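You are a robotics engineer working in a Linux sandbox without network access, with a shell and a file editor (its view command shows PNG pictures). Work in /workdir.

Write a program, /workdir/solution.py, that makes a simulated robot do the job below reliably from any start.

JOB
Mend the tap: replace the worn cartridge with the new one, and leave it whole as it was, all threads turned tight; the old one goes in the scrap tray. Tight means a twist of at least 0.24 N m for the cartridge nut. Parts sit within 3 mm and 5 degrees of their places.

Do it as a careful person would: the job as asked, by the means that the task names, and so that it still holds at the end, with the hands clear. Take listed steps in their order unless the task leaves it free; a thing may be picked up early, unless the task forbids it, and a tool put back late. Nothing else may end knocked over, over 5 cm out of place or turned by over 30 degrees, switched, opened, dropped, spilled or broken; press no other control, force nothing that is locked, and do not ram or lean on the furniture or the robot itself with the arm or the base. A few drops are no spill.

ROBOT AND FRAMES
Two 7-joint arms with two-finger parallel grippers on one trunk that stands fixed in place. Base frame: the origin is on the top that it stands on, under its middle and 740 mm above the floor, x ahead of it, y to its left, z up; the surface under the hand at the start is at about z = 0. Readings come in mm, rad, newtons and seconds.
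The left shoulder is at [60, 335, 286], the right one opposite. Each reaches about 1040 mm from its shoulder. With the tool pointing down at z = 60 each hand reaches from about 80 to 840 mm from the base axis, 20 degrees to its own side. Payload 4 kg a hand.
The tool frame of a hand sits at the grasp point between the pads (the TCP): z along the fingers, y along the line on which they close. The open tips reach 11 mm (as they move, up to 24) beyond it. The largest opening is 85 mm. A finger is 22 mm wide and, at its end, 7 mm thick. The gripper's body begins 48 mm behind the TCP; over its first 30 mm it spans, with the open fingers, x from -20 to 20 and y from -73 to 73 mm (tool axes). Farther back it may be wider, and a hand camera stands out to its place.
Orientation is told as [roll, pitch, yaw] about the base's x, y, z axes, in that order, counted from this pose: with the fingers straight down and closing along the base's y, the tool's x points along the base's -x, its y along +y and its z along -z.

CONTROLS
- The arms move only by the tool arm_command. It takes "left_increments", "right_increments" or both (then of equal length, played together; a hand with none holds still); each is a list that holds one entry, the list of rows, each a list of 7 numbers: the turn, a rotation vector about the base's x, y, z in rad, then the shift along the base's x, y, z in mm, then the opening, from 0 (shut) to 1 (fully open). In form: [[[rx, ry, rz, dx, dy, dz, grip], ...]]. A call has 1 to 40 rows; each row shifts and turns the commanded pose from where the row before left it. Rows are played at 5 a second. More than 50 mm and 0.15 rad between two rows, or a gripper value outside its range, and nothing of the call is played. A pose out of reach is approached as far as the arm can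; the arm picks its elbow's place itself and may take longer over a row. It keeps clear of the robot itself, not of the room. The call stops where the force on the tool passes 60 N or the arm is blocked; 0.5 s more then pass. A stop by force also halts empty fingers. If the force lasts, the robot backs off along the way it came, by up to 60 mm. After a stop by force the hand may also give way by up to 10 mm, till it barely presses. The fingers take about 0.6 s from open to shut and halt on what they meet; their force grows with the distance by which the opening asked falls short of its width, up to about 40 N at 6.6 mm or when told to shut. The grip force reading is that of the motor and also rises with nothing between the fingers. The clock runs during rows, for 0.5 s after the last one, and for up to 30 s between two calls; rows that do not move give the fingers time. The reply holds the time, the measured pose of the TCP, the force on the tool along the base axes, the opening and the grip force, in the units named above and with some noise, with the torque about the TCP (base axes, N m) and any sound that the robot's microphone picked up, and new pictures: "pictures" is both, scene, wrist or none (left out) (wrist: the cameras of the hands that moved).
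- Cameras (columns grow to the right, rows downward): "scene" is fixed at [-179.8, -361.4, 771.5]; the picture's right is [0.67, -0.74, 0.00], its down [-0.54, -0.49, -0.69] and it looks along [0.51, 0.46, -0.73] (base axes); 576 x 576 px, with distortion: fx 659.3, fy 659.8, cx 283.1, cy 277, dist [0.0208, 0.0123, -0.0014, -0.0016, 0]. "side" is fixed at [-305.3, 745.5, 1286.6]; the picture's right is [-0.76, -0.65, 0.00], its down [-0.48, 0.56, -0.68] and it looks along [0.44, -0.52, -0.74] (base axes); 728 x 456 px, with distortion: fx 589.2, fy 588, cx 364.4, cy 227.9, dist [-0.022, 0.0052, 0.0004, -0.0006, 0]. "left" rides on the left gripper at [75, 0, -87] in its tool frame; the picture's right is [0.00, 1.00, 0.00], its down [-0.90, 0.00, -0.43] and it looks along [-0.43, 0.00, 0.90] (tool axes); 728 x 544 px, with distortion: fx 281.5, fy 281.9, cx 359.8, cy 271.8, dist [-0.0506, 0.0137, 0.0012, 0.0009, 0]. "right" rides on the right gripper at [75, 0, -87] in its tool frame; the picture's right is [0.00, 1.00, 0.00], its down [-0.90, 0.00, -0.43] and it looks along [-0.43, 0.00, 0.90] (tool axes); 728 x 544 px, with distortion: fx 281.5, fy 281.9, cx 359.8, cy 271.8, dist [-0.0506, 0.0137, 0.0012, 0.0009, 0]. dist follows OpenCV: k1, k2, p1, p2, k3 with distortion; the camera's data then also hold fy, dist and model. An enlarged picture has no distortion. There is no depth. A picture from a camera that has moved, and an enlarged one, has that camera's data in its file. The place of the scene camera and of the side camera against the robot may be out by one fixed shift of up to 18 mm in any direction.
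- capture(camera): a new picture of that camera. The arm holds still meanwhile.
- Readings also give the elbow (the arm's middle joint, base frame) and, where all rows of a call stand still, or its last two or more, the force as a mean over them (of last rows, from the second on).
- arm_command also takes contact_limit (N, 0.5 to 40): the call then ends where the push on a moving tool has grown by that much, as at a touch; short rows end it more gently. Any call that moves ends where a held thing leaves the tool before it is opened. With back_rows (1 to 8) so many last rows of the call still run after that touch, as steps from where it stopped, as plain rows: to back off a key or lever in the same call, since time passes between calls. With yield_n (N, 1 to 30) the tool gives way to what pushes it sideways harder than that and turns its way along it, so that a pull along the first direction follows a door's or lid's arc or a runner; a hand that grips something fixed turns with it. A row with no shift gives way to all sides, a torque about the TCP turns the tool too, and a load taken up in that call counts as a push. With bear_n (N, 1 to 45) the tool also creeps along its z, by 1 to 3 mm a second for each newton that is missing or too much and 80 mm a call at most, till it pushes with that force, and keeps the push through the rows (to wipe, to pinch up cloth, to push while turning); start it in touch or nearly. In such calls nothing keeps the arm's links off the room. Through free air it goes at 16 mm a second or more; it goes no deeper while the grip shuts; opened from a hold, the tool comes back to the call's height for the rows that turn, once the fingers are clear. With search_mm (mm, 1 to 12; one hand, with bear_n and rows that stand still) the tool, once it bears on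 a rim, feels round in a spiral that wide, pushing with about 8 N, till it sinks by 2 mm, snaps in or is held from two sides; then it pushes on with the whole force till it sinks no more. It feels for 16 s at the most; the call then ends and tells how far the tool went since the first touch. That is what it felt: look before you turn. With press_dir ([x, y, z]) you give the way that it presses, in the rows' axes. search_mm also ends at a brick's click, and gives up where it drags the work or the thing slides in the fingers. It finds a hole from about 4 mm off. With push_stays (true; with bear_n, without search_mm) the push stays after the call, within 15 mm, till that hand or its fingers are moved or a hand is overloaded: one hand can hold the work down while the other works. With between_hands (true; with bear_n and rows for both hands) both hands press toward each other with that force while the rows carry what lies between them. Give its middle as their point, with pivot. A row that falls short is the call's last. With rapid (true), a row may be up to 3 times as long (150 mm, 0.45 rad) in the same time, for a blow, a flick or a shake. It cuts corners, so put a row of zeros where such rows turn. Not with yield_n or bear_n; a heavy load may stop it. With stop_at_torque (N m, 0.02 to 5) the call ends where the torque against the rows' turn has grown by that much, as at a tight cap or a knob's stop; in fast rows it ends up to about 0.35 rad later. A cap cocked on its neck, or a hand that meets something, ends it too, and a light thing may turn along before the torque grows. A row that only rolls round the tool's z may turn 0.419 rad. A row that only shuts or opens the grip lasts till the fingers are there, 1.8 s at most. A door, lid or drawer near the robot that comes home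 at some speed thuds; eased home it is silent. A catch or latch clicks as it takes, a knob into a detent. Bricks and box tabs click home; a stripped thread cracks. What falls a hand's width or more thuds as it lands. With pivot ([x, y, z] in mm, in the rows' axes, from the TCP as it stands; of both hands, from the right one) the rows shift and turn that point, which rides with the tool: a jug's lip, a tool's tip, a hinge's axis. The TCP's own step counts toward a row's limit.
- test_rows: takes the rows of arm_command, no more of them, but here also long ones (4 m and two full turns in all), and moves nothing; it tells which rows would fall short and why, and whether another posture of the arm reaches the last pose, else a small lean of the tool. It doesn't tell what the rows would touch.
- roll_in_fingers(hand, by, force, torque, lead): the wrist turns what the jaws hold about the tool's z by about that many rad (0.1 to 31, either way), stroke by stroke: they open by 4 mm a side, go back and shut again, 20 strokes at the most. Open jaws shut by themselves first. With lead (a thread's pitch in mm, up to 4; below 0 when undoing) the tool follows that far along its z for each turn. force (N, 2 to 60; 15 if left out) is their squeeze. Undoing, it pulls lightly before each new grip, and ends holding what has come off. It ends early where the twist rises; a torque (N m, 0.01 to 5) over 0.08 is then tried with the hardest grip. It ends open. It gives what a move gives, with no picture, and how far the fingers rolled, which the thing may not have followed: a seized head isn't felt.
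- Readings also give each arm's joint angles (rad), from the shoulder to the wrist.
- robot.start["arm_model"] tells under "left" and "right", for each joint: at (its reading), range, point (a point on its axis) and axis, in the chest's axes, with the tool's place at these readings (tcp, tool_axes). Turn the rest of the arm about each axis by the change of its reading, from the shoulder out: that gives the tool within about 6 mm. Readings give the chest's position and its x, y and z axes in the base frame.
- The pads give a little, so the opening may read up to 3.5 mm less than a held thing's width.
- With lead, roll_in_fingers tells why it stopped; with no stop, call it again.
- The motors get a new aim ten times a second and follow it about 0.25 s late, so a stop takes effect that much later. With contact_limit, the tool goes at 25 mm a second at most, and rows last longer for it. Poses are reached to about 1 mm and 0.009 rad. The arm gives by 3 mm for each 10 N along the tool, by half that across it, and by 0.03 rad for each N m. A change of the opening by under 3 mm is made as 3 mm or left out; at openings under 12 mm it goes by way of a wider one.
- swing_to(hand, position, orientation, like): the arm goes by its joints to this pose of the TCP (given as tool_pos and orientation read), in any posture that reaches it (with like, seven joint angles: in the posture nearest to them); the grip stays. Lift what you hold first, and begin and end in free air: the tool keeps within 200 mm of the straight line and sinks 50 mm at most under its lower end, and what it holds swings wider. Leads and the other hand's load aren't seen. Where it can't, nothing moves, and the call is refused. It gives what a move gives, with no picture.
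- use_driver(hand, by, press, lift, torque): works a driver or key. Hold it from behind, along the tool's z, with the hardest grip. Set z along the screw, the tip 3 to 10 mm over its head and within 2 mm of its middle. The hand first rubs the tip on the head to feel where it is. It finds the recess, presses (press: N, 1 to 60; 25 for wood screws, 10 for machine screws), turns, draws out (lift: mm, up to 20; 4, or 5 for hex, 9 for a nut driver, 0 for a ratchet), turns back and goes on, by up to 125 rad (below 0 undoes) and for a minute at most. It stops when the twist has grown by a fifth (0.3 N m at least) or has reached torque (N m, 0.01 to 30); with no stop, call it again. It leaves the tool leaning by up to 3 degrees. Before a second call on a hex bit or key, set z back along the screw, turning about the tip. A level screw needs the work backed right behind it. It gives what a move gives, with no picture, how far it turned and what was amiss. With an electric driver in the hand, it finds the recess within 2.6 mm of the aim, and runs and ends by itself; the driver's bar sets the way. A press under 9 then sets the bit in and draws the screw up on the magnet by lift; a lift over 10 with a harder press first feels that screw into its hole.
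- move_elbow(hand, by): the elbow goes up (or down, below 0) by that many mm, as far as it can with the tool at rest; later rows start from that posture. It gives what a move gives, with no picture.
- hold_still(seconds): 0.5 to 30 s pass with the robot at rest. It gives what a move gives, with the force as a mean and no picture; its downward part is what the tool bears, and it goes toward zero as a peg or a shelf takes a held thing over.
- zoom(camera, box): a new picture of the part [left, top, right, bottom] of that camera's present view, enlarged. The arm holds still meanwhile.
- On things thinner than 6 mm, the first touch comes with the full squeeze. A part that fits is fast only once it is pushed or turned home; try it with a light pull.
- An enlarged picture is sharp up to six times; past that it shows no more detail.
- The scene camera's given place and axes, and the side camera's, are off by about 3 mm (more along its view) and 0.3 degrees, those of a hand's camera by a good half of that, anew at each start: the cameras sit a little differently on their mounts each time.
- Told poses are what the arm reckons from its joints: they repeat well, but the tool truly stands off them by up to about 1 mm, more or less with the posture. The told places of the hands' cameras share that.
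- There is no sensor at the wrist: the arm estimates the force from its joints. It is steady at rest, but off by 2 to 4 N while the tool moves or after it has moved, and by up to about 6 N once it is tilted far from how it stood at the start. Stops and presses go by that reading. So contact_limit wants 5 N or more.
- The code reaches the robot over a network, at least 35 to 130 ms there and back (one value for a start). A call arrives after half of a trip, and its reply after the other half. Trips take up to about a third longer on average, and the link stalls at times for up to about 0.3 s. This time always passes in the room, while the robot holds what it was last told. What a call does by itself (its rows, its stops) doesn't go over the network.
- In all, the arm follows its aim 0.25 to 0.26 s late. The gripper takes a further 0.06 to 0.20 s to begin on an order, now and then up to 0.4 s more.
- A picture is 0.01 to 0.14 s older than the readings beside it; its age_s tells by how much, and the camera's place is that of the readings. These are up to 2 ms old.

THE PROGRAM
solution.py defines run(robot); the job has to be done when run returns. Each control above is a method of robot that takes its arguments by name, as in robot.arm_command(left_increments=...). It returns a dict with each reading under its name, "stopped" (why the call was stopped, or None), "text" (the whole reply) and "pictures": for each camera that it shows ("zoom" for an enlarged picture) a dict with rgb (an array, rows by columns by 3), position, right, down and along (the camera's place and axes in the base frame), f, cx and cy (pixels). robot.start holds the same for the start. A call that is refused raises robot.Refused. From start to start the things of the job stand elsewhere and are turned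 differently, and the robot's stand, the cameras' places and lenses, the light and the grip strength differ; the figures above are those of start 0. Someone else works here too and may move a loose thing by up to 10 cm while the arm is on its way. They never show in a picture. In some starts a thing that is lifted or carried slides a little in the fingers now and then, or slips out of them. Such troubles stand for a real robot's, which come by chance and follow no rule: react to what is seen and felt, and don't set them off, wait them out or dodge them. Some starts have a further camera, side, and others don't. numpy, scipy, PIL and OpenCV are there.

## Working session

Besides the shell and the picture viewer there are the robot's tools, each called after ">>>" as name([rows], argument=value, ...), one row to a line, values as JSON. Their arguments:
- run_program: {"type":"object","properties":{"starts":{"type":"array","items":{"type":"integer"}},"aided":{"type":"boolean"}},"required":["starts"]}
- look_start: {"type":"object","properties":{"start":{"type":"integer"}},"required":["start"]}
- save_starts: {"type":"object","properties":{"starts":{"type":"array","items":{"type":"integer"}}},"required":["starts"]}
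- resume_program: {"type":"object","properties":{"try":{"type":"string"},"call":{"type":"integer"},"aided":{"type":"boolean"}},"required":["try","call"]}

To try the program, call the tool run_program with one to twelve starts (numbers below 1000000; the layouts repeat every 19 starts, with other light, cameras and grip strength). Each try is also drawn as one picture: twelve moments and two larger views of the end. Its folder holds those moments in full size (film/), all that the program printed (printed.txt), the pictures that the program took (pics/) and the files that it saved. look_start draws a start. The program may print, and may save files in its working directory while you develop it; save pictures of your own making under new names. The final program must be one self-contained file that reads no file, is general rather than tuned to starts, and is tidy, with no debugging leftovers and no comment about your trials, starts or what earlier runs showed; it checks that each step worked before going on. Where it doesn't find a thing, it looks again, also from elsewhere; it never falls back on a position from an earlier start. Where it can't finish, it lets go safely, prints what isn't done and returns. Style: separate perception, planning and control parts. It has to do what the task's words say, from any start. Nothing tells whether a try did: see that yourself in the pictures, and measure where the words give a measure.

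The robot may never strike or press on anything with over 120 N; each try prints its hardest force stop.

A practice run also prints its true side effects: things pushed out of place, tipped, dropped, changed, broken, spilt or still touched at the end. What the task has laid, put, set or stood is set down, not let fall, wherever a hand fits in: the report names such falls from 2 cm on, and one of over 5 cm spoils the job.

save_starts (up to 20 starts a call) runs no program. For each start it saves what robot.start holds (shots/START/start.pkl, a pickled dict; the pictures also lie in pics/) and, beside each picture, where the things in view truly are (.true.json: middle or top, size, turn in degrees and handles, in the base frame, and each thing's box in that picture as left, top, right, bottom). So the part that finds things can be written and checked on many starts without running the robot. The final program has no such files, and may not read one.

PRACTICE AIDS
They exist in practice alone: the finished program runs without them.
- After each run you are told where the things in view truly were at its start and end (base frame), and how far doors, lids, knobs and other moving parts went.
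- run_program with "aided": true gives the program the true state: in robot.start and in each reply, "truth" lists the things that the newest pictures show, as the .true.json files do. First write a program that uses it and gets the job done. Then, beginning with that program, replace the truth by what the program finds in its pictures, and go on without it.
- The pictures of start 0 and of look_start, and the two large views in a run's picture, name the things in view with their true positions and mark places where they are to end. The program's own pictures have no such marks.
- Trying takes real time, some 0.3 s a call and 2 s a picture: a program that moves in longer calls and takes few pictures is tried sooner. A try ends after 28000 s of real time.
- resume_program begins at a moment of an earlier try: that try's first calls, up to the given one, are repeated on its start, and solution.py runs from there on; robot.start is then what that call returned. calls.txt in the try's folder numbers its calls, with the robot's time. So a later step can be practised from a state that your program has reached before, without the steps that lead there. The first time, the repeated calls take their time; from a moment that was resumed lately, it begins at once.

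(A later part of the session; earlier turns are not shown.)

```bash
cd /workdir && cat src/60_task.py
```

```text
# ======================================================================================
# The job
# ======================================================================================

TRIES = 7
SURE = 0.35           # the support from which a fit is believed
NUT_TORQUE = 0.5      # N m, well over what counts as tight
SNAP_FORCE = 28       # N, to push the dome cover and the lever home
ENTRY = {NEW: 38, NUT: 17.3, DOME: 14, LEVER: 11.3}   # mm over its seat where a part first meets the tap
STANDS_PROUD = {NEW: 1.5, NUT: 5.5, DOME: 4, LEVER: 6}  # mm over its seat where it may come to rest unpushed


class Mender:
    def __init__(self, robot):
        self.robot = robot
        self.world = World()
        self.arms = {side: Arm(robot, side) for side in ("left", "right")}
        self.work_with("right")
        self.tap = None
        self.panorama = []
        self.surveyed = []
        self.lost = {}

    def work_with(self, side):
        self.arm = self.arms[side]
        self.planner = Planner(self.world, self.arm.reach)

    def steps(self):
        return [("find the tap, the tray and the new cartridge", self.survey),
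                ("take off the lever", lambda: self.put_aside(LEVER)),
                ("take off the dome cover", lambda: self.put_aside(DOME)),
                ("unscrew the nut", lambda: self.put_aside(NUT)),
                ("put the worn cartridge in the scrap tray", self.scrap),
                ("put in the new cartridge", lambda: self.put_on(NEW)),
                ("screw the nut tight", self.fasten),
                ("push on the dome cover", lambda: self.put_on(DOME)),
                ("push on the lever", lambda: self.put_on(LEVER))]

    # ---- Getting about ----------------------------------------------------------------

    def travel(self, goal):
        path = self.planner.route(self.arm.pose, goal, self.arm.opening, self.arm.load)
        if path is None:
            raise Mishap("there is no free way for the hand")
        self.arm.follow(path)

    def persist(self, step):
        """Runs the step till it ends without a mishap."""
        for _ in range(TRIES):
            try:
                if step() is not False:
                    return
            except Mishap as mishap:
                print(f"Trying again: {mishap}.")
                self.recover()
        raise Stuck(f"it did not work in {TRIES} tries")

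    def recover(self):
        """Leaves the hand empty and in free air; a part that was in it is to be looked for."""
        arm = self.arm
        if arm.load and arm.opening > 4:
            try:
                arm.feel(line(arm.pose, raised(arm.pose, np.clip(230 - arm.pose[2, 3], 1, STAND_OFF)), 10))
                self.park()
                return
            except Mishap as mishap:
                print(f"Letting go where it is: {mishap}.")
                self.lower_load()
        if arm.load:
            self.lost[arm.load.part] = carry(arm.pose @ arm.load.pose, arm.load.part.pivot)
        arm.let_go(max(arm.opening + 8, 30))
        arm.feel(line(arm.pose, backed(arm.pose, np.clip(260 - arm.pose[2, 3], 1, STAND_OFF))))

    def lower_load(self):
        """Lowers what the hand holds till it rests on something."""
        load, self.arm.load = self.arm.load, None
        if load and self.arm.opening > 4:
            hand = self.arm.pose
            drop = carry(hand @ load.pose, load.part.skin)[:, 2].min()
            self.arm.feel(line(hand, raised(hand, -drop), 3), contact_limit=7)
        self.arm.load = load

    # ---- Survey -----------------------------------------------------------------------

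    def survey(self):
        views = [arm.first_view for arm in self.arms.values()]
        for view in views:
            self.world.table.add(view)
        self.tap = find_tap(views)
        if self.tap is None:
            self.tap = self.explore(views, find_tap, "tap")
        self.place_tap(views)
        picture = self.robot.start["pictures"]["scene"]
        tray = find_box(TRAY, "red", [*views, View(picture, pose(), white_balance(picture))], [])
        places = [self.tap[:3, 3], *blue_spots(views)[:1], *([] if tray is None else [tray[:3, 3]])]
        self.work_with(choose_side(self.robot.start, places))
        self.persist(lambda: self.rest_other_arm(places))
        self.persist(self.circle_the_tap)
        self.place_tap(self.panorama)
        block = find_box(BLOCK, "wood", self.panorama, self.world.others())
        if block is not None:
            self.world.places[BLOCK] = block
        self.find_tray(list(self.panorama))
        for shape, T in self.world.others():
            self.world.table.leave_out(shape, T)
        self.lost[NEW] = None
        self.persist(lambda: self.search(NEW))
        self.world.table.leave_out(NEW, self.world.places[NEW])
        self.surveyed = self.world.others()

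    def find_tray(self, views):
        self.world.places[TRAY] = self.explore(
            views, lambda views: find_box(TRAY, "red", views, self.world.others()), "scrap tray")

    def place_tap(self, views):
        self.world.places.update({SLAB: self.tap, BODY: self.tap})
        self.world.places.update({part: self.seat(part) for part in (WORN, NUT, DOME, LEVER)})
        self.world.places[SPOUT] = find_spout(self.tap, views)
        self.world.table.leave_out(SLAB, self.tap)

    def seat(self, part):
        return raised(self.tap, part.seat)

    def explore(self, views, find, name):
        """Adds views from new places over the table till `find` gives something."""
        for _ in range(10):
            found = find(views)
            if found is not None:
                return found
            goal = self.planner.lookout([view.hand for view in views])
            if goal is None:
                break
            try:
                self.travel(goal)
            except Mishap as mishap:
                print(f"Looking from where the hand is: {mishap}.")
            views.append(self.arm.look())
            self.world.table.add(views[-1])
        raise Stuck(f"the {name} is nowhere to be seen")

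    def rest_other_arm(self, places):
        """Draws the idle arm in toward its shoulder and swings it away from the work."""
        idle = next(arm for arm in self.arms.values() if arm is not self.arm)
        radius, azimuth, _, yaw = idle.reach.polar(idle.pose)[:4]
        idle.go(raised(idle.pose, 440 - idle.pose[2, 3]), 30)
        idle.follow(idle.reach.arc(idle.pose, idle.reach.from_polar([min(radius, 280), azimuth, 440, yaw, 0, 0, 0])))
        self.world.table.add(idle.look())
        busy = np.vstack([spaced(p, self.arm.reach.shoulder, 50) for p in places] + places)
        idle.follow(idle.reach.arc(idle.pose, Planner(self.world, idle.reach).resting(idle.pose, busy)))

    def circle_the_tap(self):
        """Turns the hand over the tap, high for the lie of the table and low for the lever's
        dots, which tell how the camera sits on the hand and just where the tap's axis is."""
        arm, sightings, panorama = self.arm, [], []
        dots = carry(self.seat(LEVER), LEVER.dots.mean(0))
        arm.go(raised(arm.pose, max(1, 350 - arm.pose[2, 3])), 30)
        first = np.sign(arm.reach.posture(arm.pose)[3])
        tour = [(330, roll) for roll in (2.4, 1.2, 0, -1.2, -2.4)] + [(225, roll) for roll in (-2.3, -0.8, 0.8, 2.3)]
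        for z, roll in tour:
            goal = arm.reach.over(np.r_[dots[:2], z], first * roll)
            while np.isinf(arm.reach.strain(goal)) and goal[2, 3] > 230:
                goal = raised(goal, -10)
            if not panorama:
                arm.follow(arm.reach.arc(arm.pose, raised(goal, 20)))
            arm.follow(arm.reach.arc(arm.pose, goal))
            if z > 300:
                panorama.append(arm.look())
                self.world.table.add(panorama[-1])
            view = arm.look_at(dots, 25)
            sightings += [(view, pixels) for pixels, T in dot_pairs(view) if apart(T, self.seat(LEVER))[0] < 15][:1]
        if len(sightings) < 6:
            raise Mishap("the lever's dots don't show")
        arm.slant, axis, misfit = calibrate(sightings)
        if misfit > 0.6:
            raise Mishap("the views of the lever's dots disagree")
        for view in panorama:
            view.place(view.told @ arm.slant)
        slab = refine(SLAB, self.tap, panorama, self.world.others(SLAB), STANDING, np.eye(3), 5)
        self.tap, self.panorama = upright(np.r_[axis, 0], yaw_of(slab.pose)), panorama

    # ---- Finding a part ---------------------------------------------------------------

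    def look_at(self, part, T):
        return self.arm.look_at(carry(T, part.middle), part.radius + 10)

    def lose(self, part, why):
        self.lost[part] = carry(self.world.places.pop(part), part.pivot)
        raise Mishap(why)

    def sight(self, part, standing=True):
        """Fits the part where it is believed to be, from where the hand is; else it is lost."""
        T, others = self.world.places[part], self.world.others(part)
        views = [self.look_at(part, T)]
        fit = (locate_standing if standing and tilt_of(T) < 1e-3 else locate_near)(part, T, views, others)
        if fit.support < SURE:
            self.lose(part, f"the {part.name} is not where it was")
        return nearest_alike(part, fit.pose, T)

    def search(self, part):
        """Looks for a lost part: where it was last, then over the table from the places of the survey."""
        last = self.lost[part]
        self.arm.jaws(WIDEST)
        if last is not None and norm(last[:2] - self.tap[:2, 3]) < 30 and last[2] > 85:
            if self.examine(part, self.seat(part)[:3, 3] + part.pivot, part.seat + np.arange(0, 42, 3.0)):
                return
        for spot in self.likely_spots(part, last):
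            levels = self.world.levels_near(spot)
            if self.examine(part, np.r_[spot[:2], levels[-1] + 15], levels):
                return
        raise Mishap(f"the {part.name} was not found")

    def likely_spots(self, part, last):
        if last is None:
            yield from blue_spots(self.panorama)[:2]
        pairs = []
        for views in (self.panorama[::2], self.panorama[1::2]):
            for before in views:
                self.travel(before.hand)
                pairs.append((before, self.arm.look()))
            if part is NEW:
                yield from blue_spots([now for _, now in pairs])[:2]
            else:
                known = [(shape, T) for shape, T in self.world.others() + self.surveyed if isinstance(shape, Part)]
                yield from changed_spots(pairs, known, self.tap)[:3]

    def examine(self, part, spot, levels):
        """Looks at a spot from several sides; tells whether the part lies there, and notes how."""
        views = []
        for goal in self.planner.viewpoints(spot, 130, 3):
            self.travel(goal)
            views.append(self.arm.look_at(spot, part.radius + 28))
        if len(views) < 2:
            return False
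        T, support = locate_anyhow(part, spot, levels, views, self.world.others(part))
        if support < SURE or (T[2, 3] < 80 and self.world.overlaps(part, T)):
            return False
        if part in (NEW, WORN) and T[2, 3] < 80 and looks_blue(T, views) != (part is NEW):
            return False
        for level in (*self.world.levels_near(spot), part.seat):
            if tilt_of(T) < 0.04 and abs(level - T[2, 3]) < 1.4:
                T = upright(np.r_[T[:2, 3], level], yaw_of(T))
        self.world.places[part] = T
        del self.lost[part]
        return True

    def check_load(self):
        """Sees how the part sits in the fingers now."""
        arm, part = self.arm, self.arm.load.part
        view = self.look_at(part, arm.pose @ arm.load.pose)
        fit = locate_held(part, view.hand @ arm.load.pose, view)
        if fit.support < SURE:
            raise Mishap(f"it does not show how the {part.name} sits in the fingers")
        arm.load = Load(part, inverse(view.hand) @ fit.pose)

    def check_tray(self):
        """Sees from over the tray whether it is still there, and else finds it anew."""
        arm = self.arm
        T, others = self.world.places.pop(TRAY), self.world.others(TRAY)
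        others.append((arm.load.part, arm.pose @ arm.load.pose))
        fit = locate(TRAY, [T], lattice(ticks_within(6, 3), ticks_within(6, 3), [0]), [arm.look()], others, STANDING, 3)
        if fit.support > 0.25 and apart(fit.pose, T)[0] < 6:
            self.world.places[TRAY] = T
            return True
        arm.go(raised(arm.pose, 280 - arm.pose[2, 3]))
        self.find_tray([arm.look()])
        return False

    # ---- Handling a part --------------------------------------------------------------

    def take_hold(self, part, grasp):
        """Goes to the part and shuts the fingers on it. None if it has moved and needs a new plan."""
        arm = self.arm
        believed = self.world.places[part]
        self.travel(backed(believed @ grasp.pose, STAND_OFF))
        arm.jaws(grasp.width + JAW_GAP)
        T = self.world.places[part] = self.sight(part)
        distance, angle = apart(T, believed)
        if distance > 5 or angle > 0.15 or np.isinf(self.planner.tightness(part, T, grasp._replace(reserve=1))):
            return None
        hand = T @ grasp.pose
        arm.go(backed(hand, 32))
        try:
            arm.go(hand, 5, contact_limit=9)
        except Mishap:
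            self.lose(part, f"the fingers met something on their way round the {part.name}")
        arm.settle(hand)
        arm.jaws(0)
        if not -3 < arm.opening - grasp.width < 2.5:
            self.lose(part, f"the fingers did not close on the {part.name} as they should")
        held = inverse(arm.pose) @ T
        return Load(part, shifted(held, -EY * carry(held, part.pivot)[1]))

    def pick(self, part, grasp):
        """Takes the part and lifts it clear; tells False if it had moved and needs a new plan."""
        arm = self.arm
        load = self.take_hold(part, grasp)
        if not load:
            return False
        if part is NUT and apart(self.world.places[NUT], self.seat(NUT))[0] < 2.5:
            self.unscrew()
        del self.world.places[part]
        arm.load, hand = load, arm.pose
        out = self.planner.way_out(hand, arm.opening, load)
        path = line(hand, raised(hand, STAND_OFF) if out is None else out, 3)
        arm.follow(path[:5] + path[-1:4:-3][::-1])
        self.check_load()
        return True

    def unscrew(self):
        for _ in range(3):
            if "come off" in self.arm.screw(-4.9):
                return
        raise Mishap("the nut does not come off its thread")

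    def placing(self, targets):
        """The best of the targets for the load as it is held, or None."""
        load = self.arm.load
        placing = self.planner.placing(load.part, Grasp(inverse(load.pose), self.arm.opening, 0.3), targets)
        return placing and placing[1]

    def bring_over(self, targets, height):
        """Carries the load to so many mm over the best of the targets, and gives that target."""
        arm, part = self.arm, self.arm.load.part
        for _ in range(5):
            target = self.placing(targets())
            if target is None:
                raise Mishap(f"the {part.name} can't be put there as it is held")
            over = raised(target, height)
            if apart(arm.pose @ arm.load.pose, over)[0] > 20:
                self.travel(raised(target, STAND_OFF) @ inverse(arm.load.pose))
                if targets == self.planner.scrapping and not self.check_tray():
                    continue
            arm.go(over @ inverse(arm.load.pose), 8)
            self.check_load()
            distance, angle = apart(arm.pose @ arm.load.pose, over)
            if distance < 2 and angle < 0.06:
                arm.settle(over @ inverse(arm.load.pose))
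                return target
        raise Mishap(f"the {part.name} keeps sliding in the fingers")

    def lower_to(self, target):
        """Lowers the load gently till it rests; gives how far over the target that is."""
        arm = self.arm
        arm.feel(line(arm.pose, raised(target, -2) @ inverse(arm.load.pose), 2), contact_limit=6)
        return (arm.pose @ arm.load.pose)[2, 3] - target[2, 3]

    def release(self, T):
        self.world.places[self.arm.load.part] = T
        self.arm.let_go(self.arm.opening + JAW_GAP)
        self.arm.go(backed(self.arm.pose, STAND_OFF))

    def set_down(self, targets):
        part = self.arm.load.part
        target = self.bring_over(targets, 12)
        if self.lower_to(target) > 3:
            raise Mishap(f"the {part.name} met something on its way down")
        self.release(raised(target, min(self.world.levels_near(target[:3, 3]), key=lambda z: abs(z - target[2, 3]))
                            - target[2, 3]))
        self.world.places[part] = self.sight(part)

    def park(self):
        """Stands the load on the table, as low as the fingertips allow."""
        arm, part = self.arm, self.arm.load.part
        spots = self.planner.parking(part, self.tap)

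        def targets():
            tips = carry(inverse(arm.load.pose), gripper(round(arm.opening))[0].skin)
            return [(raised(T, max(0, 1 - tips[:, 2].min())), cost) for T, cost in spots]

        self.set_down(targets)

    def fetch(self, part, targets, pitch=np.pi):
        """Picks the part up so that it can go to one of the targets. Where one grasp can't do
        that, it stands the part on the table instead, and tells False."""
        if part in self.lost:
            self.search(part)
        grasp = self.planner.grasp(part, targets(), pitch)
        if grasp:
            return self.pick(part, grasp)
        grasp = self.planner.grasp(part, self.planner.parking(part, self.tap))
        if grasp is None:
            raise Stuck(f"there is no way to take hold of the {part.name}")
        if self.pick(part, grasp):
            self.park()
        return False

    # ---- The steps --------------------------------------------------------------------

    def put_aside(self, part):
        def step():
            if part in self.lost:
                self.search(part)
            T = self.world.places[part]
            if norm(T[:2, 3] - self.tap[:2, 3]) < 45 and T[2, 3] > 70:
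                if not self.fetch(part, lambda: self.planner.parking(part, self.tap), 0.01):
                    return False
                self.park()

        self.persist(step)

    def scrap(self):
        def step():
            if not self.fetch(WORN, self.planner.scrapping):
                return False
            self.set_down(self.planner.scrapping)

        self.persist(step)

    def put_on(self, part):
        def seats():
            turns = np.arange(0, 2 * np.pi, np.pi / 6) if part in (NUT, DOME) else [0]
            return [(self.seat(part) @ upright((0, 0, 0), a), 0) for a in turns]

        def step():
            if not self.fetch(part, seats, 0.3):
                return False
            self.arm.snapped = False
            target = self.bring_over(seats, ENTRY[part] + 8)
            proud = self.lower_to(target)
            if proud > STANDS_PROUD[part]:
                raise Mishap(f"the {part.name} stopped {proud:.1f} mm short of its seat")
            if part in (DOME, LEVER):
                self.arm.press(SNAP_FORCE)
            self.release(raised(target, proud if part is NUT else 0))
            self.sight(part, standing=False)
            if part in (DOME, LEVER) and not self.arm.snapped:
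                raise Mishap(f"the {part.name} has not snapped home")

        self.persist(step)

    def fasten(self):
        self.put_on(NUT)

        def step():
            grasp = self.planner.grasp(NUT, [(self.world.places[NUT], 0)], 0.01)
            if not self.take_hold(NUT, grasp):
                return False
            for _ in range(4):
                if "torque" in self.arm.screw(2, torque=NUT_TORQUE):
                    break
            self.arm.let_go(grasp.width + JAW_GAP)
            self.arm.go(backed(self.arm.pose, STAND_OFF))
            self.world.places[NUT] = self.seat(NUT)
            self.world.places[NUT] = self.sight(NUT)
            self.sight(NUT, standing=False)

        self.persist(step)

    def stand_clear(self):
        self.lower_load()
        if self.arm.load:
            self.arm.let_go(self.arm.opening + JAW_GAP)
        self.arm.feel(line(self.arm.pose, raised(self.arm.pose, max(1, 300 - self.arm.pose[2, 3]))))


def nearest_alike(part, T, like):
    """Of the poses in which the part is the same as at T, the one nearest to `like`."""
    if part.dots is not None:
        return T
    spin = yaw_of(inverse(T) @ like)
    return T @ upright((0, 0, 0), spin - wrap(spin, part.period) if part.period else spin)


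def run(robot):
    mender = Mender(robot)
    steps = mender.steps()
    for done, (name, step) in enumerate(steps):
        try:
            step()
        except (Stuck, Mishap) as trouble:
            print(f"Could not {name}: {trouble}.")
            print("Not done: " + "; ".join(name for name, _ in steps[done:]) + ".")
            break
    else:
        print("The tap is mended.")
    mender.stand_clear()
```

```bash
cd /workdir && cat src/20_view.py src/25_fit.py
```

```text
# ======================================================================================
# Perception: pictures
# ======================================================================================

MOUNT = pose((75, 0, -87), np.array([[0, -0.9025, -0.4307], [1, 0, 0], [0, -0.4307, 0.9025]]))


class Camera:
    """A pinhole camera with lens distortion, at the place that a picture tells.
    `slant` is how it truly sits on its mount."""

    def __init__(self, picture, slant):
        axes = np.stack([picture[k] for k in ("right", "down", "along")], 1)
        self.told = pose(picture["position"], Rotation.from_matrix(axes).as_matrix())
        self.height, self.width = picture["rgb"].shape[:2]
        self.f = picture["f"]
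        self.matrix = np.array([[self.f, 0, picture["cx"]], [0, picture.get("fy", self.f), picture["cy"]],
                                [0, 0, 1]], float)
        self.dist = np.asarray(picture.get("dist", np.zeros(5)), float)
        self.place(self.told @ slant)

    def place(self, T):
        self.eye, self.axes = T[:3, 3], T[:3, :3]

    def project(self, points):
        p = (np.asarray(points, float) - self.eye) @ self.axes
        depth = np.maximum(p[..., 2], 1e-3)
        x, y = np.clip(p[..., 0] / depth, -3, 3), np.clip(p[..., 1] / depth, -3, 3)
        k1, k2, p1, p2 = self.dist[:4]
        r2 = x * x + y * y
        gain = 1 + k1 * r2 + k2 * r2 * r2
        bent = np.stack([x * gain + 2 * p1 * x * y + p2 * (r2 + 2 * x * x),
                         y * gain + p1 * (r2 + 2 * y * y) + 2 * p2 * x * y], -1)
        return bent * np.diag(self.matrix)[:2] + self.matrix[:2, 2]

    def rays(self, pixels):
        flat = cv2.undistortPoints(np.asarray(pixels, float).reshape(-1, 1, 2), self.matrix, self.dist)[:, 0]
        return unit(np.c_[flat, np.ones(len(flat))]) @ self.axes.T

    def on_level(self, pixels, z):
        rays = self.rays(pixels)
        return self.eye + rays * ((z - self.eye[2]) / np.minimum(rays[:, 2], -1e-3))[:, None]

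    def scale(self, point):
        """Pixels per mm at that point."""
        return self.f / np.maximum((point - self.eye) @ self.axes[:, 2], 1.0)

    def shows(self, pixels, margin=2):
        u, v = pixels[..., 0], pixels[..., 1]
        return (u >= margin) & (v >= margin) & (u < self.width - margin) & (v < self.height - margin)

    def box_round(self, point, radius):
        """The part of the picture to enlarge for a ball of that radius."""
        size = np.array([self.width, self.height])
        half = size * np.clip(radius * self.scale(point) / self.height, 1 / 12, 1 / 2)
        middle = np.clip(self.project(point), half, size - half)
        return [int(round(c)) for c in (*(middle - half), *(middle + half))]


class View(Camera):
    """A picture. `balance` makes the table's colour grey; `opening` is given for a hand's camera."""

    def __init__(self, picture, slant, balance=1.0, opening=None):
        super().__init__(picture, slant)
        self.rgb = (np.asarray(picture["rgb"]) * balance).astype(np.float32)
        self.hand, self.opening = self.told @ inverse(MOUNT), opening
        self.fingers = [] if opening is None else [(s, self.hand) for s in gripper(round(opening))]
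        self.blurs = {}

    def blurred(self, sigma):
        sigma = 0.7 * 1.5 ** max(0, round(np.log(sigma / 0.7) / np.log(1.5)))
        if sigma not in self.blurs:
            self.blurs[sigma] = cv2.GaussianBlur(self.rgb, (0, 0), sigma)
        return self.blurs[sigma]

    def tint(self, colour):
        """How strongly each pixel shows the colour, from about 0 for grey to 1."""
        r, g, b = cv2.split(self.blurred(0.7))
        excess = {"red": r - 2 * g + np.minimum(g, b), "blue": b - np.maximum(r, g),
                  "wood": np.minimum(r - b, 3 * (g - b))}[colour]
        return excess / (np.maximum(r, b) + 25)

    def hidden(self, points, things):
        """Which points lie behind one of the (shape, pose) things or behind the own hand."""
        return screened(points, self.eye, [*things, *self.fingers])

    def silhouette(self, things, margin):
        """A mask of the things' solids, widened by so many pixels."""
        mask = np.zeros((self.height, self.width), np.uint8)
        for shape, T in things:
            for solid in shape.solids:
                points = carry(T, solid.skin(15.0))
                points = points[(points - self.eye) @ self.axes[:, 2] > 15]
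                if len(points) > 2:
                    outline = np.clip(self.project(points), -2000, 3000).astype(np.int32)
                    cv2.fillConvexPoly(mask, cv2.convexHull(outline), 1)
        return cv2.dilate(mask, disc(margin)) > 0


def disc(radius):
    return cv2.getStructuringElement(cv2.MORPH_ELLIPSE, (2 * int(radius) + 1,) * 2)


def screened(points, eye, things):
    """Which points the (shape, pose) things hide from the eye."""
    toward = unit(eye - points)
    hidden = np.zeros(len(points), bool)
    for shape, T in things:
        gap = carry(T, shape.middle) - points
        aside = gap - toward * np.maximum(np.sum(gap * toward, 1), 0)[:, None]
        live = np.flatnonzero((norm(aside) < shape.radius) & ~hidden)
        if len(live):
            to_own = inverse(T)
            hidden[live] = shape.blocks(carry(to_own, points[live]), carry(to_own, eye - 30 * toward[live]))
    return hidden


def sample(image, pixels):
    """The image's values at these places (an array of two or three axes, the last u and v)."""
    grid = np.asarray(pixels, np.float32).reshape(len(pixels), -1, 2)
    values = cv2.remap(image, grid[..., 0], grid[..., 1], cv2.INTER_LINEAR, borderMode=cv2.BORDER_REPLICATE)
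    return values.reshape(np.shape(pixels)[:-1] + image.shape[2:])


def patches(mask, least):
    """The pixel lists of the mask's connected patches, the largest first."""
    count, labels, stats, _ = cv2.connectedComponentsWithStats(mask.astype(np.uint8), connectivity=4)
    areas = stats[:, cv2.CC_STAT_AREA]
    return [np.argwhere(labels == i)[:, ::-1] for i in sorted(range(1, count), key=lambda i: -areas[i])[:60]
            if areas[i] >= least]


def bare_table(view):
    """A mask of the empty table top: the large, calm stretches of one grey."""
    logs = np.log(view.blurred(1.5) + 12)
    slope = np.hypot(cv2.Sobel(logs, -1, 1, 0), cv2.Sobel(logs, -1, 0, 1)).max(-1) / 8
    light = logs.mean(-1)
    hue = logs - light[..., None]
    calm = patches(cv2.erode((slope < 0.022).astype(np.uint8), disc(2)), 2500)
    looks = [(p, np.median(light[p[:, 1], p[:, 0]]), np.median(hue[p[:, 1], p[:, 0]], 0)) for p in calm]
    looks = [(p, lit, tone) for p, lit, tone in looks if lit > np.log(55) and np.abs(tone).max() < 0.2]
    mask = np.zeros(light.shape, np.uint8)
    if looks:
        _, table_light, table_tone = looks[0]
        for p, lit, tone in looks:
            if abs(lit - table_light) < 0.25 and np.abs(tone - table_tone).max() < 0.04:
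                mask[p[:, 1], p[:, 0]] = 1
        mask &= np.abs(hue - table_tone).max(-1) < 0.09
    return cv2.dilate(cv2.erode(mask, disc(2)), disc(4)) > 0


def white_balance(picture):
    view = View(picture, pose())
    table = view.rgb[bare_table(view)]
    grey = np.median(table, 0) if len(table) else np.ones(3)
    return grey.mean() / grey


# ======================================================================================
# Perception: fitting a shape's edges to pictures
# ======================================================================================

# `support` is the share of the shape's visible edges that the pictures bear out.
Fit = namedtuple("Fit", "pose support")

# How far a fit may stray from where it began: mm along, then rad about, x, y and z.
FREE = (20, 20, 20, 0.3, 0.3, 0.3)
STANDING = (20, 20, 0.01, 1e-4, 1e-4, 0.3)
PINCHED = (20, 0.15, 20, 0.004, 0.3, 0.3)


def seen_edges(view, shape, T, others, spacing):
    """The shape's edge samples, in its own frame and some pixels apart, that the view shows."""
    step = max(round(4 * spacing / view.scale(carry(T, shape.middle))) / 4, 0.75)
    edges = shape.edges(carry(inverse(T), view.eye), step)
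    points = carry(T, edges[:, :3])
    keep = view.shows(view.project(points), 4) & (shape.distance(edges[:, :3]) > -0.3)
    edges, points = edges[keep], points[keep]
    return edges[~view.hidden(points, [(shape, T), *others])]


def edge_pixels(view, edges, T):
    """Where the edge samples lie in the picture, and which way they run there."""
    points = carry(T, edges[:, :3])
    pixels = view.project(points)
    return pixels, unit(view.project(points + 0.1 * edges[:, 3:] @ T[:3, :3].T) - pixels)


def contrast(a, b):
    return norm(a - b) / (0.5 * norm(a + b) + 60)


def match_edges(view, edges, T, reach):
    """For each edge sample the nearest clear edge within reach mm: place, normal and weight."""
    pixels, along = edge_pixels(view, edges, T)
    across = along[:, ::-1] * (1, -1)
    span = max(reach * view.scale(carry(T, edges[:, :3].mean(0))), 2.5)
    offsets = np.linspace(-span, span, 25)
    blur = max(1.0, span / 7)
    places = pixels[:, None] + across[:, None] * offsets[:, None]

    def change(way):
        return contrast(*(sample(view.blurred(blur), places + s * blur * way[:, None]) for s in (1, -1)))

    sharp = np.maximum(change(across) - 0.7 * change(along), 0)
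    inner = sharp[:, 1:-1]
    peaks = (inner >= sharp[:, :-2]) & (inner >= sharp[:, 2:])
    merit = peaks * np.sqrt(np.minimum(inner, 0.3)) * np.exp(-(offsets[1:-1] / span) ** 2)
    rows, best = np.arange(len(sharp)), merit.argmax(1) + 1
    a, b, c = (sharp[rows, best + k] for k in (-1, 0, 1))
    fine = np.clip(0.5 * (a - c) / np.minimum(a - 2 * b + c, -1e-6), -0.5, 0.5)
    found = pixels + across * (offsets[best] + fine * (offsets[1] - offsets[0]))[:, None]
    return found, across, np.clip((b - 0.012) / 0.05, 0, 1) * (merit.max(1) > 0)


def edge_gaps(shape, T, views, others, reach):
    """Rows of edge point, gap in mm, the gap's slope along x, y and z, weight and mm per pixel."""
    rows = [np.zeros((0, 9))]
    for view in views:
        edges = seen_edges(view, shape, T, others, 6)
        if len(edges):
            found, across, weight = match_edges(view, edges, T, reach)
            points = carry(T, edges[:, :3])
            grain = 1 / view.scale(points.mean(0))
            gaps = [np.sum((view.project(points + d) - found) * across, 1) * grain for d in (0, EX, EY, EZ)]
            rows.append(np.column_stack([points, gaps[0], *(g - gaps[0] for g in gaps[1:]), weight,
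                                         np.full(len(points), grain)]))
    return np.split(np.vstack(rows), [3, 4, 7, 8], axis=1)


def refine(shape, start, views, others, leeway, axes, reach):
    """Robust Gauss-Newton on the gaps between the shape's edges and those in the pictures."""
    T = start
    to_leeway = np.kron(np.eye(2), axes.T) / np.array(leeway)[:, None]
    stiffness = to_leeway.T @ to_leeway
    for reach in np.geomspace(reach, 0.9, 5):
        points, gap, slope, weight, grain = edge_gaps(shape, T, views, others, reach)
        pivot = carry(T, shape.pivot)
        jacobian = np.hstack([slope, np.cross(points - pivot, slope)])
        strayed = np.r_[pivot - carry(start, shape.pivot), rotation_between(start, T)][:, None]
        step = np.zeros((6, 1))
        for _ in range(4):
            trust = weight / (1 + ((gap + jacobian @ step) / np.maximum(0.3 * reach, grain)) ** 2)
            step = -np.linalg.solve(jacobian.T @ (trust * jacobian) + stiffness,
                                    jacobian.T @ (trust * gap) + stiffness @ strayed)
        T = nudged(T, pivot, step[:3, 0], step[3:, 0])
    _, gap, _, weight, grain = edge_gaps(shape, T, views, others, 1.2)
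    borne = weight * np.exp(-(gap / np.maximum(0.45, 1.2 * grain)) ** 2)
    return Fit(T, borne.sum() / (len(borne) + 15))


def edge_maps(view, shrink):
    """The shrunk picture's edge strength for eight directions of an edge, less the clutter."""
    small = cv2.resize(view.rgb, None, fx=shrink, fy=shrink, interpolation=cv2.INTER_AREA)
    small = cv2.GaussianBlur(small, (0, 0), 0.8)
    gx, gy = cv2.Sobel(small, -1, 1, 0) / 4, cv2.Sobel(small, -1, 0, 1) / 4
    across = [norm(gy * np.cos(a) - gx * np.sin(a)) / (norm(small) + 60) for a in np.arange(8) * np.pi / 8]
    maps = [np.clip((across[k] - 0.7 * across[k - 4] - 0.01) / 0.1, 0, 1) for k in range(8)]
    maps = np.array([cv2.GaussianBlur(cv2.dilate(m, disc(1)), (0, 0), 0.7) for m in maps])
    return maps - cv2.GaussianBlur(maps.mean(0), (0, 0), 5)


def best_starts(shape, starts, shifts, views, grain):
    """Tries each start at each of the shifts, `grain` mm apart; gives the poses, best first."""
    middle = carry(starts[0], shape.middle)
    shrinks = [min(1.0, 2.2 / (grain * view.scale(middle))) for view in views]
    maps = [edge_maps(view, shrink) for view, shrink in zip(views, shrinks)]
    ranked = []
    for T in starts:
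        total, count = np.zeros(len(shifts)), 10
        middle = carry(T, shape.middle)
        for view, shrink, strength in zip(views, shrinks, maps):
            pixels, along = edge_pixels(view, seen_edges(view, shape, T, [], 3.5 / shrink), T)
            bins = np.round(np.arctan2(along[:, 1], along[:, 0]) * 8 / np.pi).astype(int) % 8
            moves = view.project(middle + shifts) - view.project(middle)
            growth = view.scale(middle + shifts) / view.scale(middle)
            centre = view.project(middle)
            places = (centre + (pixels - centre) * growth[:, None, None] + moves[:, None] + 0.5) * shrink
            u, v = (np.clip(places[..., k].astype(int), 0, strength.shape[2 - k] - 1) for k in (0, 1))
            total += strength[bins, v, u].sum(1)
            count += len(pixels)
        ranked.append((total.max() / count, shifted(T, shifts[total.argmax()])))
    return [T for _, T in sorted(ranked, key=lambda r: -r[0])]


def spun_to_dots(part, T, views, others):
    """The pose turned about its own axis so that its dots lie on the red and the blue one."""
    spins = [T @ upright((0, 0, 0), a) for a in np.radians(np.arange(0, 360, 4))]
    dots = np.array([carry(S, part.dots) for S in spins])
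    score = np.zeros(len(spins))
    for view in views:
        for k, colour in enumerate(("red", "blue")):
            size = 1.2 * view.scale(dots[0, k])
            tint = cv2.GaussianBlur(np.clip(view.tint(colour), 0, 1), (0, 0), max(size, 0.5))
            score += sample(tint, view.project(dots[:, k])) * ~view.hidden(dots[:, k], [(part, T), *others])
    return spins[score.argmax()] if score.max() > 0.15 else T


def locate(shape, starts, shifts, views, others, leeway, grain=1.5, axes=np.eye(3), tries=3):
    """The best fit of the shape from among the starts and their shifts."""
    starts = best_starts(shape, starts, shifts, views, grain)[:tries]
    best = max((refine(shape, T, views, others, leeway, axes, 1.5 * grain) for T in starts),
               key=lambda fit: fit.support)
    if shape in (NEW, WORN):
        return refine(shape, spun_to_dots(shape, best.pose, views, others), views, others, leeway, axes, 1.5)
    return best


def spins_of(part, step):
    """Enough turns about its axis to cover all looks of the part."""
    return np.arange(0, part.period - 1e-6, step) if part.period else np.zeros(1)


def locate_standing(part, T, views, others, reach=9):
    """Fits a part that stands upright near pose T, at any turn."""
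    starts = [T @ upright((0, 0, 0), a) for a in spins_of(part, 0.2 if part is not LEVER else 0.09)]
    shifts = lattice(ticks_within(reach, 1.5), ticks_within(reach, 1.5), [0])
    return locate(part, starts, shifts, views, others, STANDING)


def locate_near(part, T, views, others):
    """Fits a part that lies about at pose T, however it may lean."""
    return locate(part, [T], lattice(*[ticks_within(4.5, 1.5)] * 3), views, others, FREE)


def locate_held(part, T, view):
    """Fits a part between the pads, where it may have slid and swung from pose T."""
    axes = view.hand[:3, :3]
    pinch = carry(view.hand, (0, 0, tip_reach(view.opening) - 7))
    spins = np.radians({LEVER: [0, -6, 6], NUT: [0, -15, 15, 30]}.get(part, [0]))
    starts = [nudged(T @ upright((0, 0, 0), spin), pinch, 0, axes[:, 1] * swing)
              for swing in np.radians([0, -5, 5, -10, 10, -16, 16, -23, 23, -30, 30]) for spin in spins]
    shifts = lattice(ticks_within(9, 1.5), [0], ticks_within(9, 1.5)) @ axes.T
    unmoved = refine(part, T, [view], [], PINCHED, axes, 1.5)
    moved = locate(part, starts, shifts, [view], [], PINCHED, axes=axes)
    return moved if moved.support > unmoved.support + 0.02 else unmoved


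def locate_anyhow(part, spot, levels, views, others):
    """Fits a part that lies in any way near the spot, its lowest point on one of the levels."""
    shifts = lattice(ticks_within(24, 3), ticks_within(24, 3), np.subtract(levels, np.mean(levels)))
    best = Fit(None, 0)
    for tilts in ((0, 13), (28, 46, 68, 90), (112, 135, 160, 180)):
        starts = []
        for tilt in np.radians(tilts):
            for way in np.linspace(0, 2 * np.pi, max(1, round(20 * np.sin(tilt))), endpoint=False):
                for spin in spins_of(part, 0.3 if part is LEVER else 0.5):
                    axes = turn(EZ, way) @ turn(EY, tilt) @ turn(EZ, spin)
                    foot = np.mean(levels) - (part.skin @ axes[2]).min()
                    starts.append(pose(np.r_[spot[:2] - (axes @ part.pivot)[:2], foot], axes))
        fit = locate(part, starts, shifts, views, others, FREE, grain=3, tries=5)
        best = max(best, fit, key=lambda fit: fit.support)
        if best.support > 0.55:
            break
    return best
```

```bash
cd /workdir && cat src/30_find.py dev/tail.py dev/replay.py dev/sub.py build.sh
```

```text
# ======================================================================================
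# Perception: finding things, and the lie of the table
# ======================================================================================

def dot_centres(view, colour, z):
    """The pixel places of small round dots of that colour, taken to lie at height z."""
    tint = view.tint(colour)
    centres = []
    for patch in patches(tint > 0.16, 3):
        values = tint[patch[:, 1], patch[:, 0]]
        weights = np.clip(values / np.percentile(values, 90) - 0.3, 0, 0.4)
        centre = np.average(patch, 0, weights)
        radius = np.sqrt(weights.sum() / 0.4 / np.pi) / view.scale(view.on_level(centre, z)[0])
        if 1.5 < radius < 5:
            centres.append(centre)
    return centres


def dot_pairs(view):
    """The red and blue dots that could be those of the seated lever: pixels and lever pose."""
    z = LEVER.seat + LEVER.dots[0, 2]
    pairs = []
    for pixels in itertools.product(dot_centres(view, "red", z), dot_centres(view, "blue", z)):
        red, blue = view.on_level(pixels, z)
        if abs(norm(red - blue) - 16) < 2.5:
            yaw = np.arctan2(blue[0] - red[0], red[1] - blue[1])
            pairs.append((np.array(pixels), upright(np.r_[(red + blue)[:2] / 2, LEVER.seat], yaw)))
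    return pairs


def find_tap(views):
    """The tap's frame: a pair of dots with the slab under it. None if there is none."""
    shifts = lattice(ticks_within(12, 3), ticks_within(12, 3), [0])
    fits = []
    for view in views:
        for _, lever in dot_pairs(view):
            tap = raised(lever, -LEVER.seat)
            starts = [tap @ upright((0, 0, 0), a) for a in ticks_within(0.25, 0.025)]
            fits.append(locate(SLAB, starts, shifts, views, [(BODY, tap), (LEVER, lever)], STANDING, 3))
    best = max(fits, key=lambda fit: fit.support, default=None)
    return best.pose if best and best.support > 0.3 else None


def find_spout(tap, views):
    starts = [tap @ upright((0, 0, 0), a) for a in np.radians(np.arange(0, 360, 2))]
    return best_starts(SPOUT, starts, np.zeros((1, 3)), views, 4)[0]


def find_box(shape, colour, views, others):
    """The pose of a box-like thing of that colour on the table, or None."""
    size, fits = np.sort(shape.size[:2]), []
    for view in views:
        for patch in patches(cv2.morphologyEx((view.tint(colour) > 0.16).astype(np.uint8),
                                              cv2.MORPH_OPEN, disc(2)), 500):
            ground = view.on_level(patch[::5], 0.7 * shape.size[2])[:, :2].astype(np.float32)
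            middle, sides, angle = cv2.minAreaRect(ground)
            if np.all(np.abs(np.sort(sides) - size) < 22):
                crosswise = (sides[0] > sides[1]) != (shape.size[0] > shape.size[1])
                start = upright((*middle, 0), np.radians(angle + 90 * crosswise))
                if all(apart(start, fit.pose)[0] > 25 for fit in fits):
                    starts = [start @ upright((0, 0, 0), a) for a in ticks_within(0.12, 0.04)]
                    shifts = lattice(ticks_within(12, 3), ticks_within(12, 3), [0])
                    fits.append(locate(shape, starts, shifts, views, others, STANDING, 3, tries=1))
    best = max(fits, key=lambda fit: fit.support, default=None)
    return best.pose if best and best.support > 0.2 else None


def gather(sightings, radius):
    """Merges (point, weight) sightings into spots, the best attested first."""
    spots = []
    while sightings:
        points, weights = (np.array(column) for column in zip(*sightings))
        near = norm(points[:, None, :2] - points[None, :, :2]) < radius
        group = near[(near @ weights).argmax()]
        spots.append(np.average(points[group], 0, weights[group]))
        sightings = [s for s, taken in zip(sightings, group) if not taken]
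    return spots


def blue_spots(views):
    """Places on the table that show the blue of the new cartridge's body."""
    sightings = []
    for view in views:
        for patch in patches(view.tint("blue") > 0.25, 12):
            point = view.on_level(patch.mean(0), 22)[0]
            area = len(patch) / view.scale(point) ** 2
            if 100 < area < 2500 and norm(point - view.eye) < 1000:
                sightings.append((point, min(area, 600)))
    return gather(sightings, 30)


def changed_patches(before, now, known):
    """The pixels where a picture differs from an earlier one from the same place, other than
    where the known things are or were."""
    grid = lattice(np.arange(now.height), np.arange(now.width))[:, ::-1]
    earlier = sample(before.blurred(1), before.project(now.on_level(grid, 10)).reshape(now.height, -1, 2))
    later = now.blurred(1) * np.median(earlier) / np.median(now.blurred(1))
    beyond = np.maximum(later - cv2.dilate(earlier, disc(1)), cv2.erode(earlier, disc(1)) - later)
    changed = beyond.max(-1) > 0.18 * (earlier.mean(-1) + 30)
    changed &= ~now.silhouette([*known, *now.fingers], 5)
    return patches(cv2.morphologyEx(changed.astype(np.uint8), cv2.MORPH_CLOSE, disc(5)), 40)


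def changed_spots(pairs, known, tap):
    """Places on the table or the slab where pairs of (earlier, later) views show something new."""
    sightings = []
    for before, now in pairs:
        for patch in changed_patches(before, now, known):
            middle = cv2.minAreaRect(patch.astype(np.float32))[0]
            point = now.on_level(middle, 50)[0]
            if SLAB.distance(carry(inverse(tap), point)) > 13:
                point = now.on_level(middle, 12)[0]
            area = len(patch) / now.scale(point) ** 2
            if 150 < area < 9000 and norm(point - now.eye) < 900:
                sightings.append((point, min(area, 1200)))
    return gather(sightings, 35)


def looks_blue(T, views):
    """Whether the cartridge at pose T has a blue body."""
    points = carry(T, np.vstack([circle_edge(r, z, 4)[:, :3] for r, z in ((17.4, 12), (17.4, 26), (14.5, 35.7))]))
    tints = [sample(view.tint("blue"), view.project(points))[~view.hidden(points, [(NEW, T)])] for view in views]
    return np.mean(np.concatenate(tints) > 0.2) > 0.4


class TableMap:
    """For each cell of the table, the height above which it is known to be free. Wherever a
    picture shows bare table, the line of sight to it is free; two pictures have to agree."""

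    CELL, LOW, COUNT, UNKNOWN = 10.0, np.array([-300.0, -900.0]), (135, 180), 900.0

    def __init__(self):
        self.cells = self.LOW + self.CELL * (lattice(*map(np.arange, self.COUNT)) + 0.5)
        self.lowest = np.full((2, len(self.cells)), self.UNKNOWN)
        self.modelled = np.zeros(len(self.cells), bool)
        self.update()

    def add(self, view):
        bare = bare_table(view)
        heights = np.full(len(self.cells), self.UNKNOWN)
        for z in np.arange(min(400, view.eye[2] - 60) // 20, -1, -1) * 20:
            pixels = view.project(np.c_[self.cells, np.full(len(self.cells), z)])
            shown = np.flatnonzero(view.shows(pixels))
            u, v = pixels[shown].round().astype(int).T
            heights[shown[bare[v, u]]] = z
        self.lowest = np.sort(np.vstack([self.lowest, heights]), 0)[:2]
        self.update()

    def leave_out(self, shape, T):
        """Leaves the ground of a thing, and its shadow, to the thing's own model."""
        outline = cv2.convexHull(carry(T, shape.skin)[:, :2].astype(np.float32))
        near = np.flatnonzero(norm(self.cells - carry(T, shape.middle)[:2]) < shape.radius + 40)
        self.modelled[near] |= [cv2.pointPolygonTest(outline, tuple(map(float, self.cells[i])), True) > -32
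                                for i in near]
        self.update()

    def update(self):
        heights = np.where(self.modelled, 0, self.lowest[1]).astype(np.float32).reshape(self.COUNT)
        self.ceiling = cv2.dilate(cv2.medianBlur(heights, 3), disc(1))
        self.room = self.CELL * cv2.distanceTransform((self.ceiling == 0).astype(np.uint8), cv2.DIST_L2, 5)

    def index(self, points):
        cell = ((np.asarray(points)[..., :2] - self.LOW) / self.CELL).astype(int)
        return tuple(np.clip(cell[..., k], 0, self.COUNT[k] - 1) for k in (0, 1))

    def height(self, points):
        return self.ceiling[self.index(points)]

    def free_radius(self, points):
        return self.room[self.index(points)]


def calibrate(sightings):
    """From the lever's dots as seen from several places, as (view, pixels): the camera's slant
    on its mount, the point midway between the dots, and the misfit in mm."""
    z = LEVER.seat + LEVER.dots[0, 2]

    def slant_of(x):
        return pose(x[:3], turn(x[3:6], 1))

    def misfits(x):
        rows = []
        for view, pixels in sightings:
            view.place(view.told @ slant_of(x))
            rows.append(view.on_level(pixels, z)[:, :2].ravel() - x[6:])
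        return np.concatenate(rows)

    first, pixels = sightings[0]
    guess = np.r_[np.zeros(6), first.on_level(pixels, z)[:, :2].ravel()]
    x = least_squares(lambda x: np.r_[misfits(x) / 0.15, x[:3] / 2, x[3:6] / 0.004], guess, loss="soft_l1").x
    return slant_of(x), (x[6:8] + x[8:]) / 2, np.sqrt(np.mean(misfits(x) ** 2))



# ---------------------------------------------------------------- development only
import sys as _sys, time as _time, pickle as _pickle, traceback as _tb
np.set_printoptions(precision=2, suppress=True, linewidth=220)
import builtins as _b
_log = open('log.txt', 'w')
def print(*a, **k):
    k.pop('file', None); _b.print(*a, file=_log, flush=True, **k)
    if a and isinstance(a[0], str) and a[0].startswith(('Could', 'The tap', 'real', 'Trace')): _b.print(*[str(x)[-300:] for x in a])
_G = globals(); _n = [0]; _ctx = {}
def _name(s): return next((k for k in ('LEVER','DOME','NUT','NEW','WORN','SLAB','BLOCK','TRAY','SPOUT','BODY') if _G[k] is s), '?')
def _P(T): return '(%.2f %.2f %.2f|y%.1f t%.1f)' % (*T[:3,3], np.degrees(yaw_of(T)), np.degrees(min(tilt_of(T),np.pi-tilt_of(T)) if T[2,2]<-.999 else tilt_of(T)))
def _draw(view, shape, T, others):
    im = np.ascontiguousarray(np.clip(view.rgb,0,255).astype(np.uint8))
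    e = seen_edges(view, shape, T, others, 9)
    for u, v in view.project(carry(T, e[:, :3])): cv2.circle(im, (int(u*8), int(v*8)), 12, (0,255,0), -1, cv2.LINE_AA, 3)
    return im
def _wrap_loc(fn):
    f = _G[fn]
    def g(part, *a, **k):
        t0=_time.time(); r = f(part, *a, **k); _n[0] += 1
        views = [x for x in a if isinstance(x, View)] or [x for x in a if isinstance(x, list) and x and isinstance(x[0], View)][0]
        others = next((x for x in a if isinstance(x, list) and x and isinstance(x[0], tuple)), [])
        extra = ''
        if fn == 'locate_held':
            h0, h1 = inverse(views[0].hand) @ a[0], inverse(views[0].hand) @ r.pose
            extra = 'moved %s %s' % (carry(h1,part.pivot)-carry(h0,part.pivot), np.degrees(rotation_between(h0, h1)))
        print('  #%d %s %s %s s=%.2f %s [%.1fs]' % (_n[0], fn[7:], _name(part), _P(r.pose), r.support, extra, _time.time()-t0))
        cv2.imwrite('f%02d_%s_%s.jpg' % (_n[0], fn[7:], _name(part)), np.hstack([cv2.resize(_draw(v, part, r.pose, others), (546,408), interpolation=cv2.INTER_AREA) for v in views])[..., ::-1], [1, 80])
        _pickle.dump(dict(fn=fn, part=_name(part), args=[x for x in a if isinstance(x, np.ndarray) or (isinstance(x,list) and x and isinstance(x[0],(int,float)))], others=[(_name(s), T) for s, T in others], views=[v._src for v in views], result=tuple(r)), open('f%02d.pkl' % _n[0], 'wb'))
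        return r
    _G[fn] = g
for _f in ('locate_standing','locate_near','locate_held','locate_anyhow'): _wrap_loc(_f)
_vi = View.__init__
def _vinit(self, picture, slant, balance=1.0, opening=None):
    _vi(self, picture, slant, balance, opening)
    self._src = dict(picture={k: v for k, v in picture.items() if k != 'rgb'}, slant=slant, balance=balance, opening=opening, jpg=cv2.imencode('.jpg', picture['rgb'], [1, 96])[1])
View.__init__ = _vinit
_call = Arm.call
def _c(self, control, **a):
    r = _call(self, control, **a); _ctx['calls'] = _ctx.get('calls', 0) + 1
    ex = [l for l in self.reading['text'].split('\n') if l and not l.startswith(('left_','right_','t:','chest','stop')) and 'joints allow' not in l]
    opts = {k: v for k, v in a.items() if 'increments' not in k and k != 'hand'}
    if opts or r or ex or VERBOSE:
        print('    t%.0f %s %s %s w%.1f F%s M%s %s %s' % (self.reading['t'], control[:4], opts, _P(self.pose), self.opening, self.read('wrist_force'), self.read('moment'), (r or '')[:100], [e[:150] for e in ex] or ''))
    return r
Arm.call = _c
def _wrap_m(cls, fn, show):
    f = getattr(cls, fn)
    def g(self, *a, **k):
        t0=_time.time(); r = f(self, *a, **k); print(' ', fn, show(self, a, r), '[%.1fs]' % (_time.time()-t0)); return r
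    setattr(cls, fn, g)
_wrap_m(Planner, 'grasp', lambda s, a, r: (_name(a[0]), r and ('w%.0f p%.0f c%.1f' % (r.width, np.degrees(r.pitch), r.cost), _P(s.world.places[a[0]] @ r.pose))))
_wrap_m(Mender, 'lower_to', lambda s, a, r: '%.2f %s' % (r, _P(s.arm.pose @ s.arm.load.pose)))
def _map(s):
    h = s.world.table.ceiling; im = cv2.applyColorMap(np.clip(h/400*255,0,255).astype(np.uint8), cv2.COLORMAP_JET); im = cv2.resize(im, None, fx=4, fy=4, interpolation=0)
    for sh, T in s.world.others():
        for p in carry(T, sh.skin): cv2.circle(im, (int((p[1]+900)*.4), int((p[0]+300)*.4)), 0, (255,255,255))
    for a in s.arms.values():
        cv2.line(im, *[(int((p[1]+900)*.4), int((p[0]+300)*.4)) for p in (a.reach.shoulder, a.pose[:3,3])], (255,0,255), 2)
    cv2.imwrite('map.png', im[::-1, ::-1])
    return s.arm.side, _P(s.tap), {_name(k): _P(T) for k, T in s.world.others() if _name(k) in ('TRAY','BLOCK','NEW','SPOUT')}
_wrap_m(Mender, 'survey', lambda s, a, r: _map(s))
_cal = calibrate
def calibrate(s):
    r = _cal(s); print('  calibrate', len(s), r[0][:3,3], np.degrees(rotation_between(pose(), r[0])), r[1], '%.2f' % r[2]); return r
_run = run
VERBOSE = False
def run(robot):
    t0 = _time.time()
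    try: _run(robot)
    except Exception: print('Traceback', _tb.format_exc())
    print('real %.0fs cpu %.0fs calls %d' % (_time.time()-t0, _time.process_time(), _ctx.get('calls', 0)))
import sys,time,glob,pickle; sys.path[:0]=['/workdir/dev','/workdir']
import numpy as np,cv2,sol
from sol import *; from mont import mont
np.set_printoptions(precision=2,suppress=True,linewidth=200)
def P(T): return '(%.2f %.2f %.2f|y%.1f t%.1f)' % (*T[:3,3], np.degrees(yaw_of(T)), np.degrees(tilt_of(T)))
def rec(run,n):
    d=pickle.load(open(glob.glob('/workdir/runs/%03d_*/f%02d.pkl'%(run,n))[0],'rb'))
    d['views']=[View(dict(v['picture'],rgb=cv2.imdecode(v['jpg'],1)),v['slant'],v['balance'],v['opening']) for v in d['views']]
    d['shape']=getattr(sol,d['part']); d['others']=[(getattr(sol,k),T) for k,T in d['others']]
    return d
def redo(d):
    f=getattr(sol,d['fn'])
    if d['fn']=='locate_held': return f(d['shape'],*d['args'],d['views'][0])
    return f(d['shape'],*d['args'],d['views'],d['others'])
def draw(view,shape,T,others=(),sp=9):
    im=np.ascontiguousarray(np.clip(view.rgb,0,255).astype(np.uint8))
    e=seen_edges(view,shape,T,others,sp)
    for u,v in view.project(carry(T,e[:,:3])): cv2.circle(im,(int(u*8),int(v*8)),11,(0,255,0),-1,cv2.LINE_AA,3)
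    return im
def dims(cases,make,d0,reaches=(1.5,1,.8,.7,.7)):
    """cases: list of [views,T,others,free(6 flags)]; joint fit of dims and poses"""
    d=np.array(d0,float)
    for reach in reaches:
        Js=[];rs=[];ws=[]; sh=make(d); alts=[make(d+1e-4*e) for e in np.eye(len(d))]
        for ci,(views,T,others,free) in enumerate(cases):
            for v in views:
                eye=carry(inverse(T),v.eye); E=sh.edges(eye,1.0); Pts=carry(T,E[:,:3])
                keep=v.shows(v.project(Pts),4)&(sh.distance(E[:,:3])>-.3)&~v.hidden(Pts,[(sh,T),*others])
                if keep.sum()<3: continue
                f,n,w=match_edges(v,E[keep],T,reach); s=v.scale(Pts.mean(0))
                res=lambda Q:np.sum((v.project(Q[keep])-f)*n,1)/s
                r0=res(Pts); J=np.zeros((len(r0),len(d)+6*len(cases)))
                for k,a in enumerate(alts):
                    E2=a.edges(eye,1.0)
                    if len(E2)==len(E): J[:,k]=(res(carry(T,E2[:,:3]))-r0)*1e4
                g=np.stack([(res(Pts+.01*e)-r0)*100 for e in np.eye(3)],1)
                J[:,len(d)+6*ci:len(d)+6*ci+6]=np.hstack([g,np.cross(Pts[keep]-T[:3,3],g)/20])*free
                Js.append(J); rs.append(r0); ws.append(w/(1+(r0/.2)**2))
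        J,r,W=np.vstack(Js),np.concatenate(rs),np.concatenate(ws)
        x=-np.linalg.solve(J.T@(J*W[:,None])+np.eye(J.shape[1])*.3,J.T@(r*W)); d+=x[:len(d)]
        for ci,c in enumerate(cases):
            y=x[len(d)+6*ci:][:6]; c[1]=nudged(c[1],c[1][:3,3],y[:3],y[3:]/20)
    print(d,'rms %.3f'%np.sqrt((W*r*r).sum()/W.sum()),[P(c[1]) for c in cases]); return make(d)
def sub(f,*pairs):
    f='/workdir/'+f; s=open(f).read()
    for a,b in zip(pairs[::2],pairs[1::2]):
        assert a in s,(f,a); s=s.replace(a,b)
    open(f,'w').write(s)
#!/bin/bash
cd /workdir; cat src/[0-9]*.py > dev/sol.py
if [ "$1" = final ]; then cp dev/sol.py solution.py; else cat dev/sol.py dev/tail.py > solution.py; fi
python3 -c "import ast;ast.parse(open('solution.py').read())"
```

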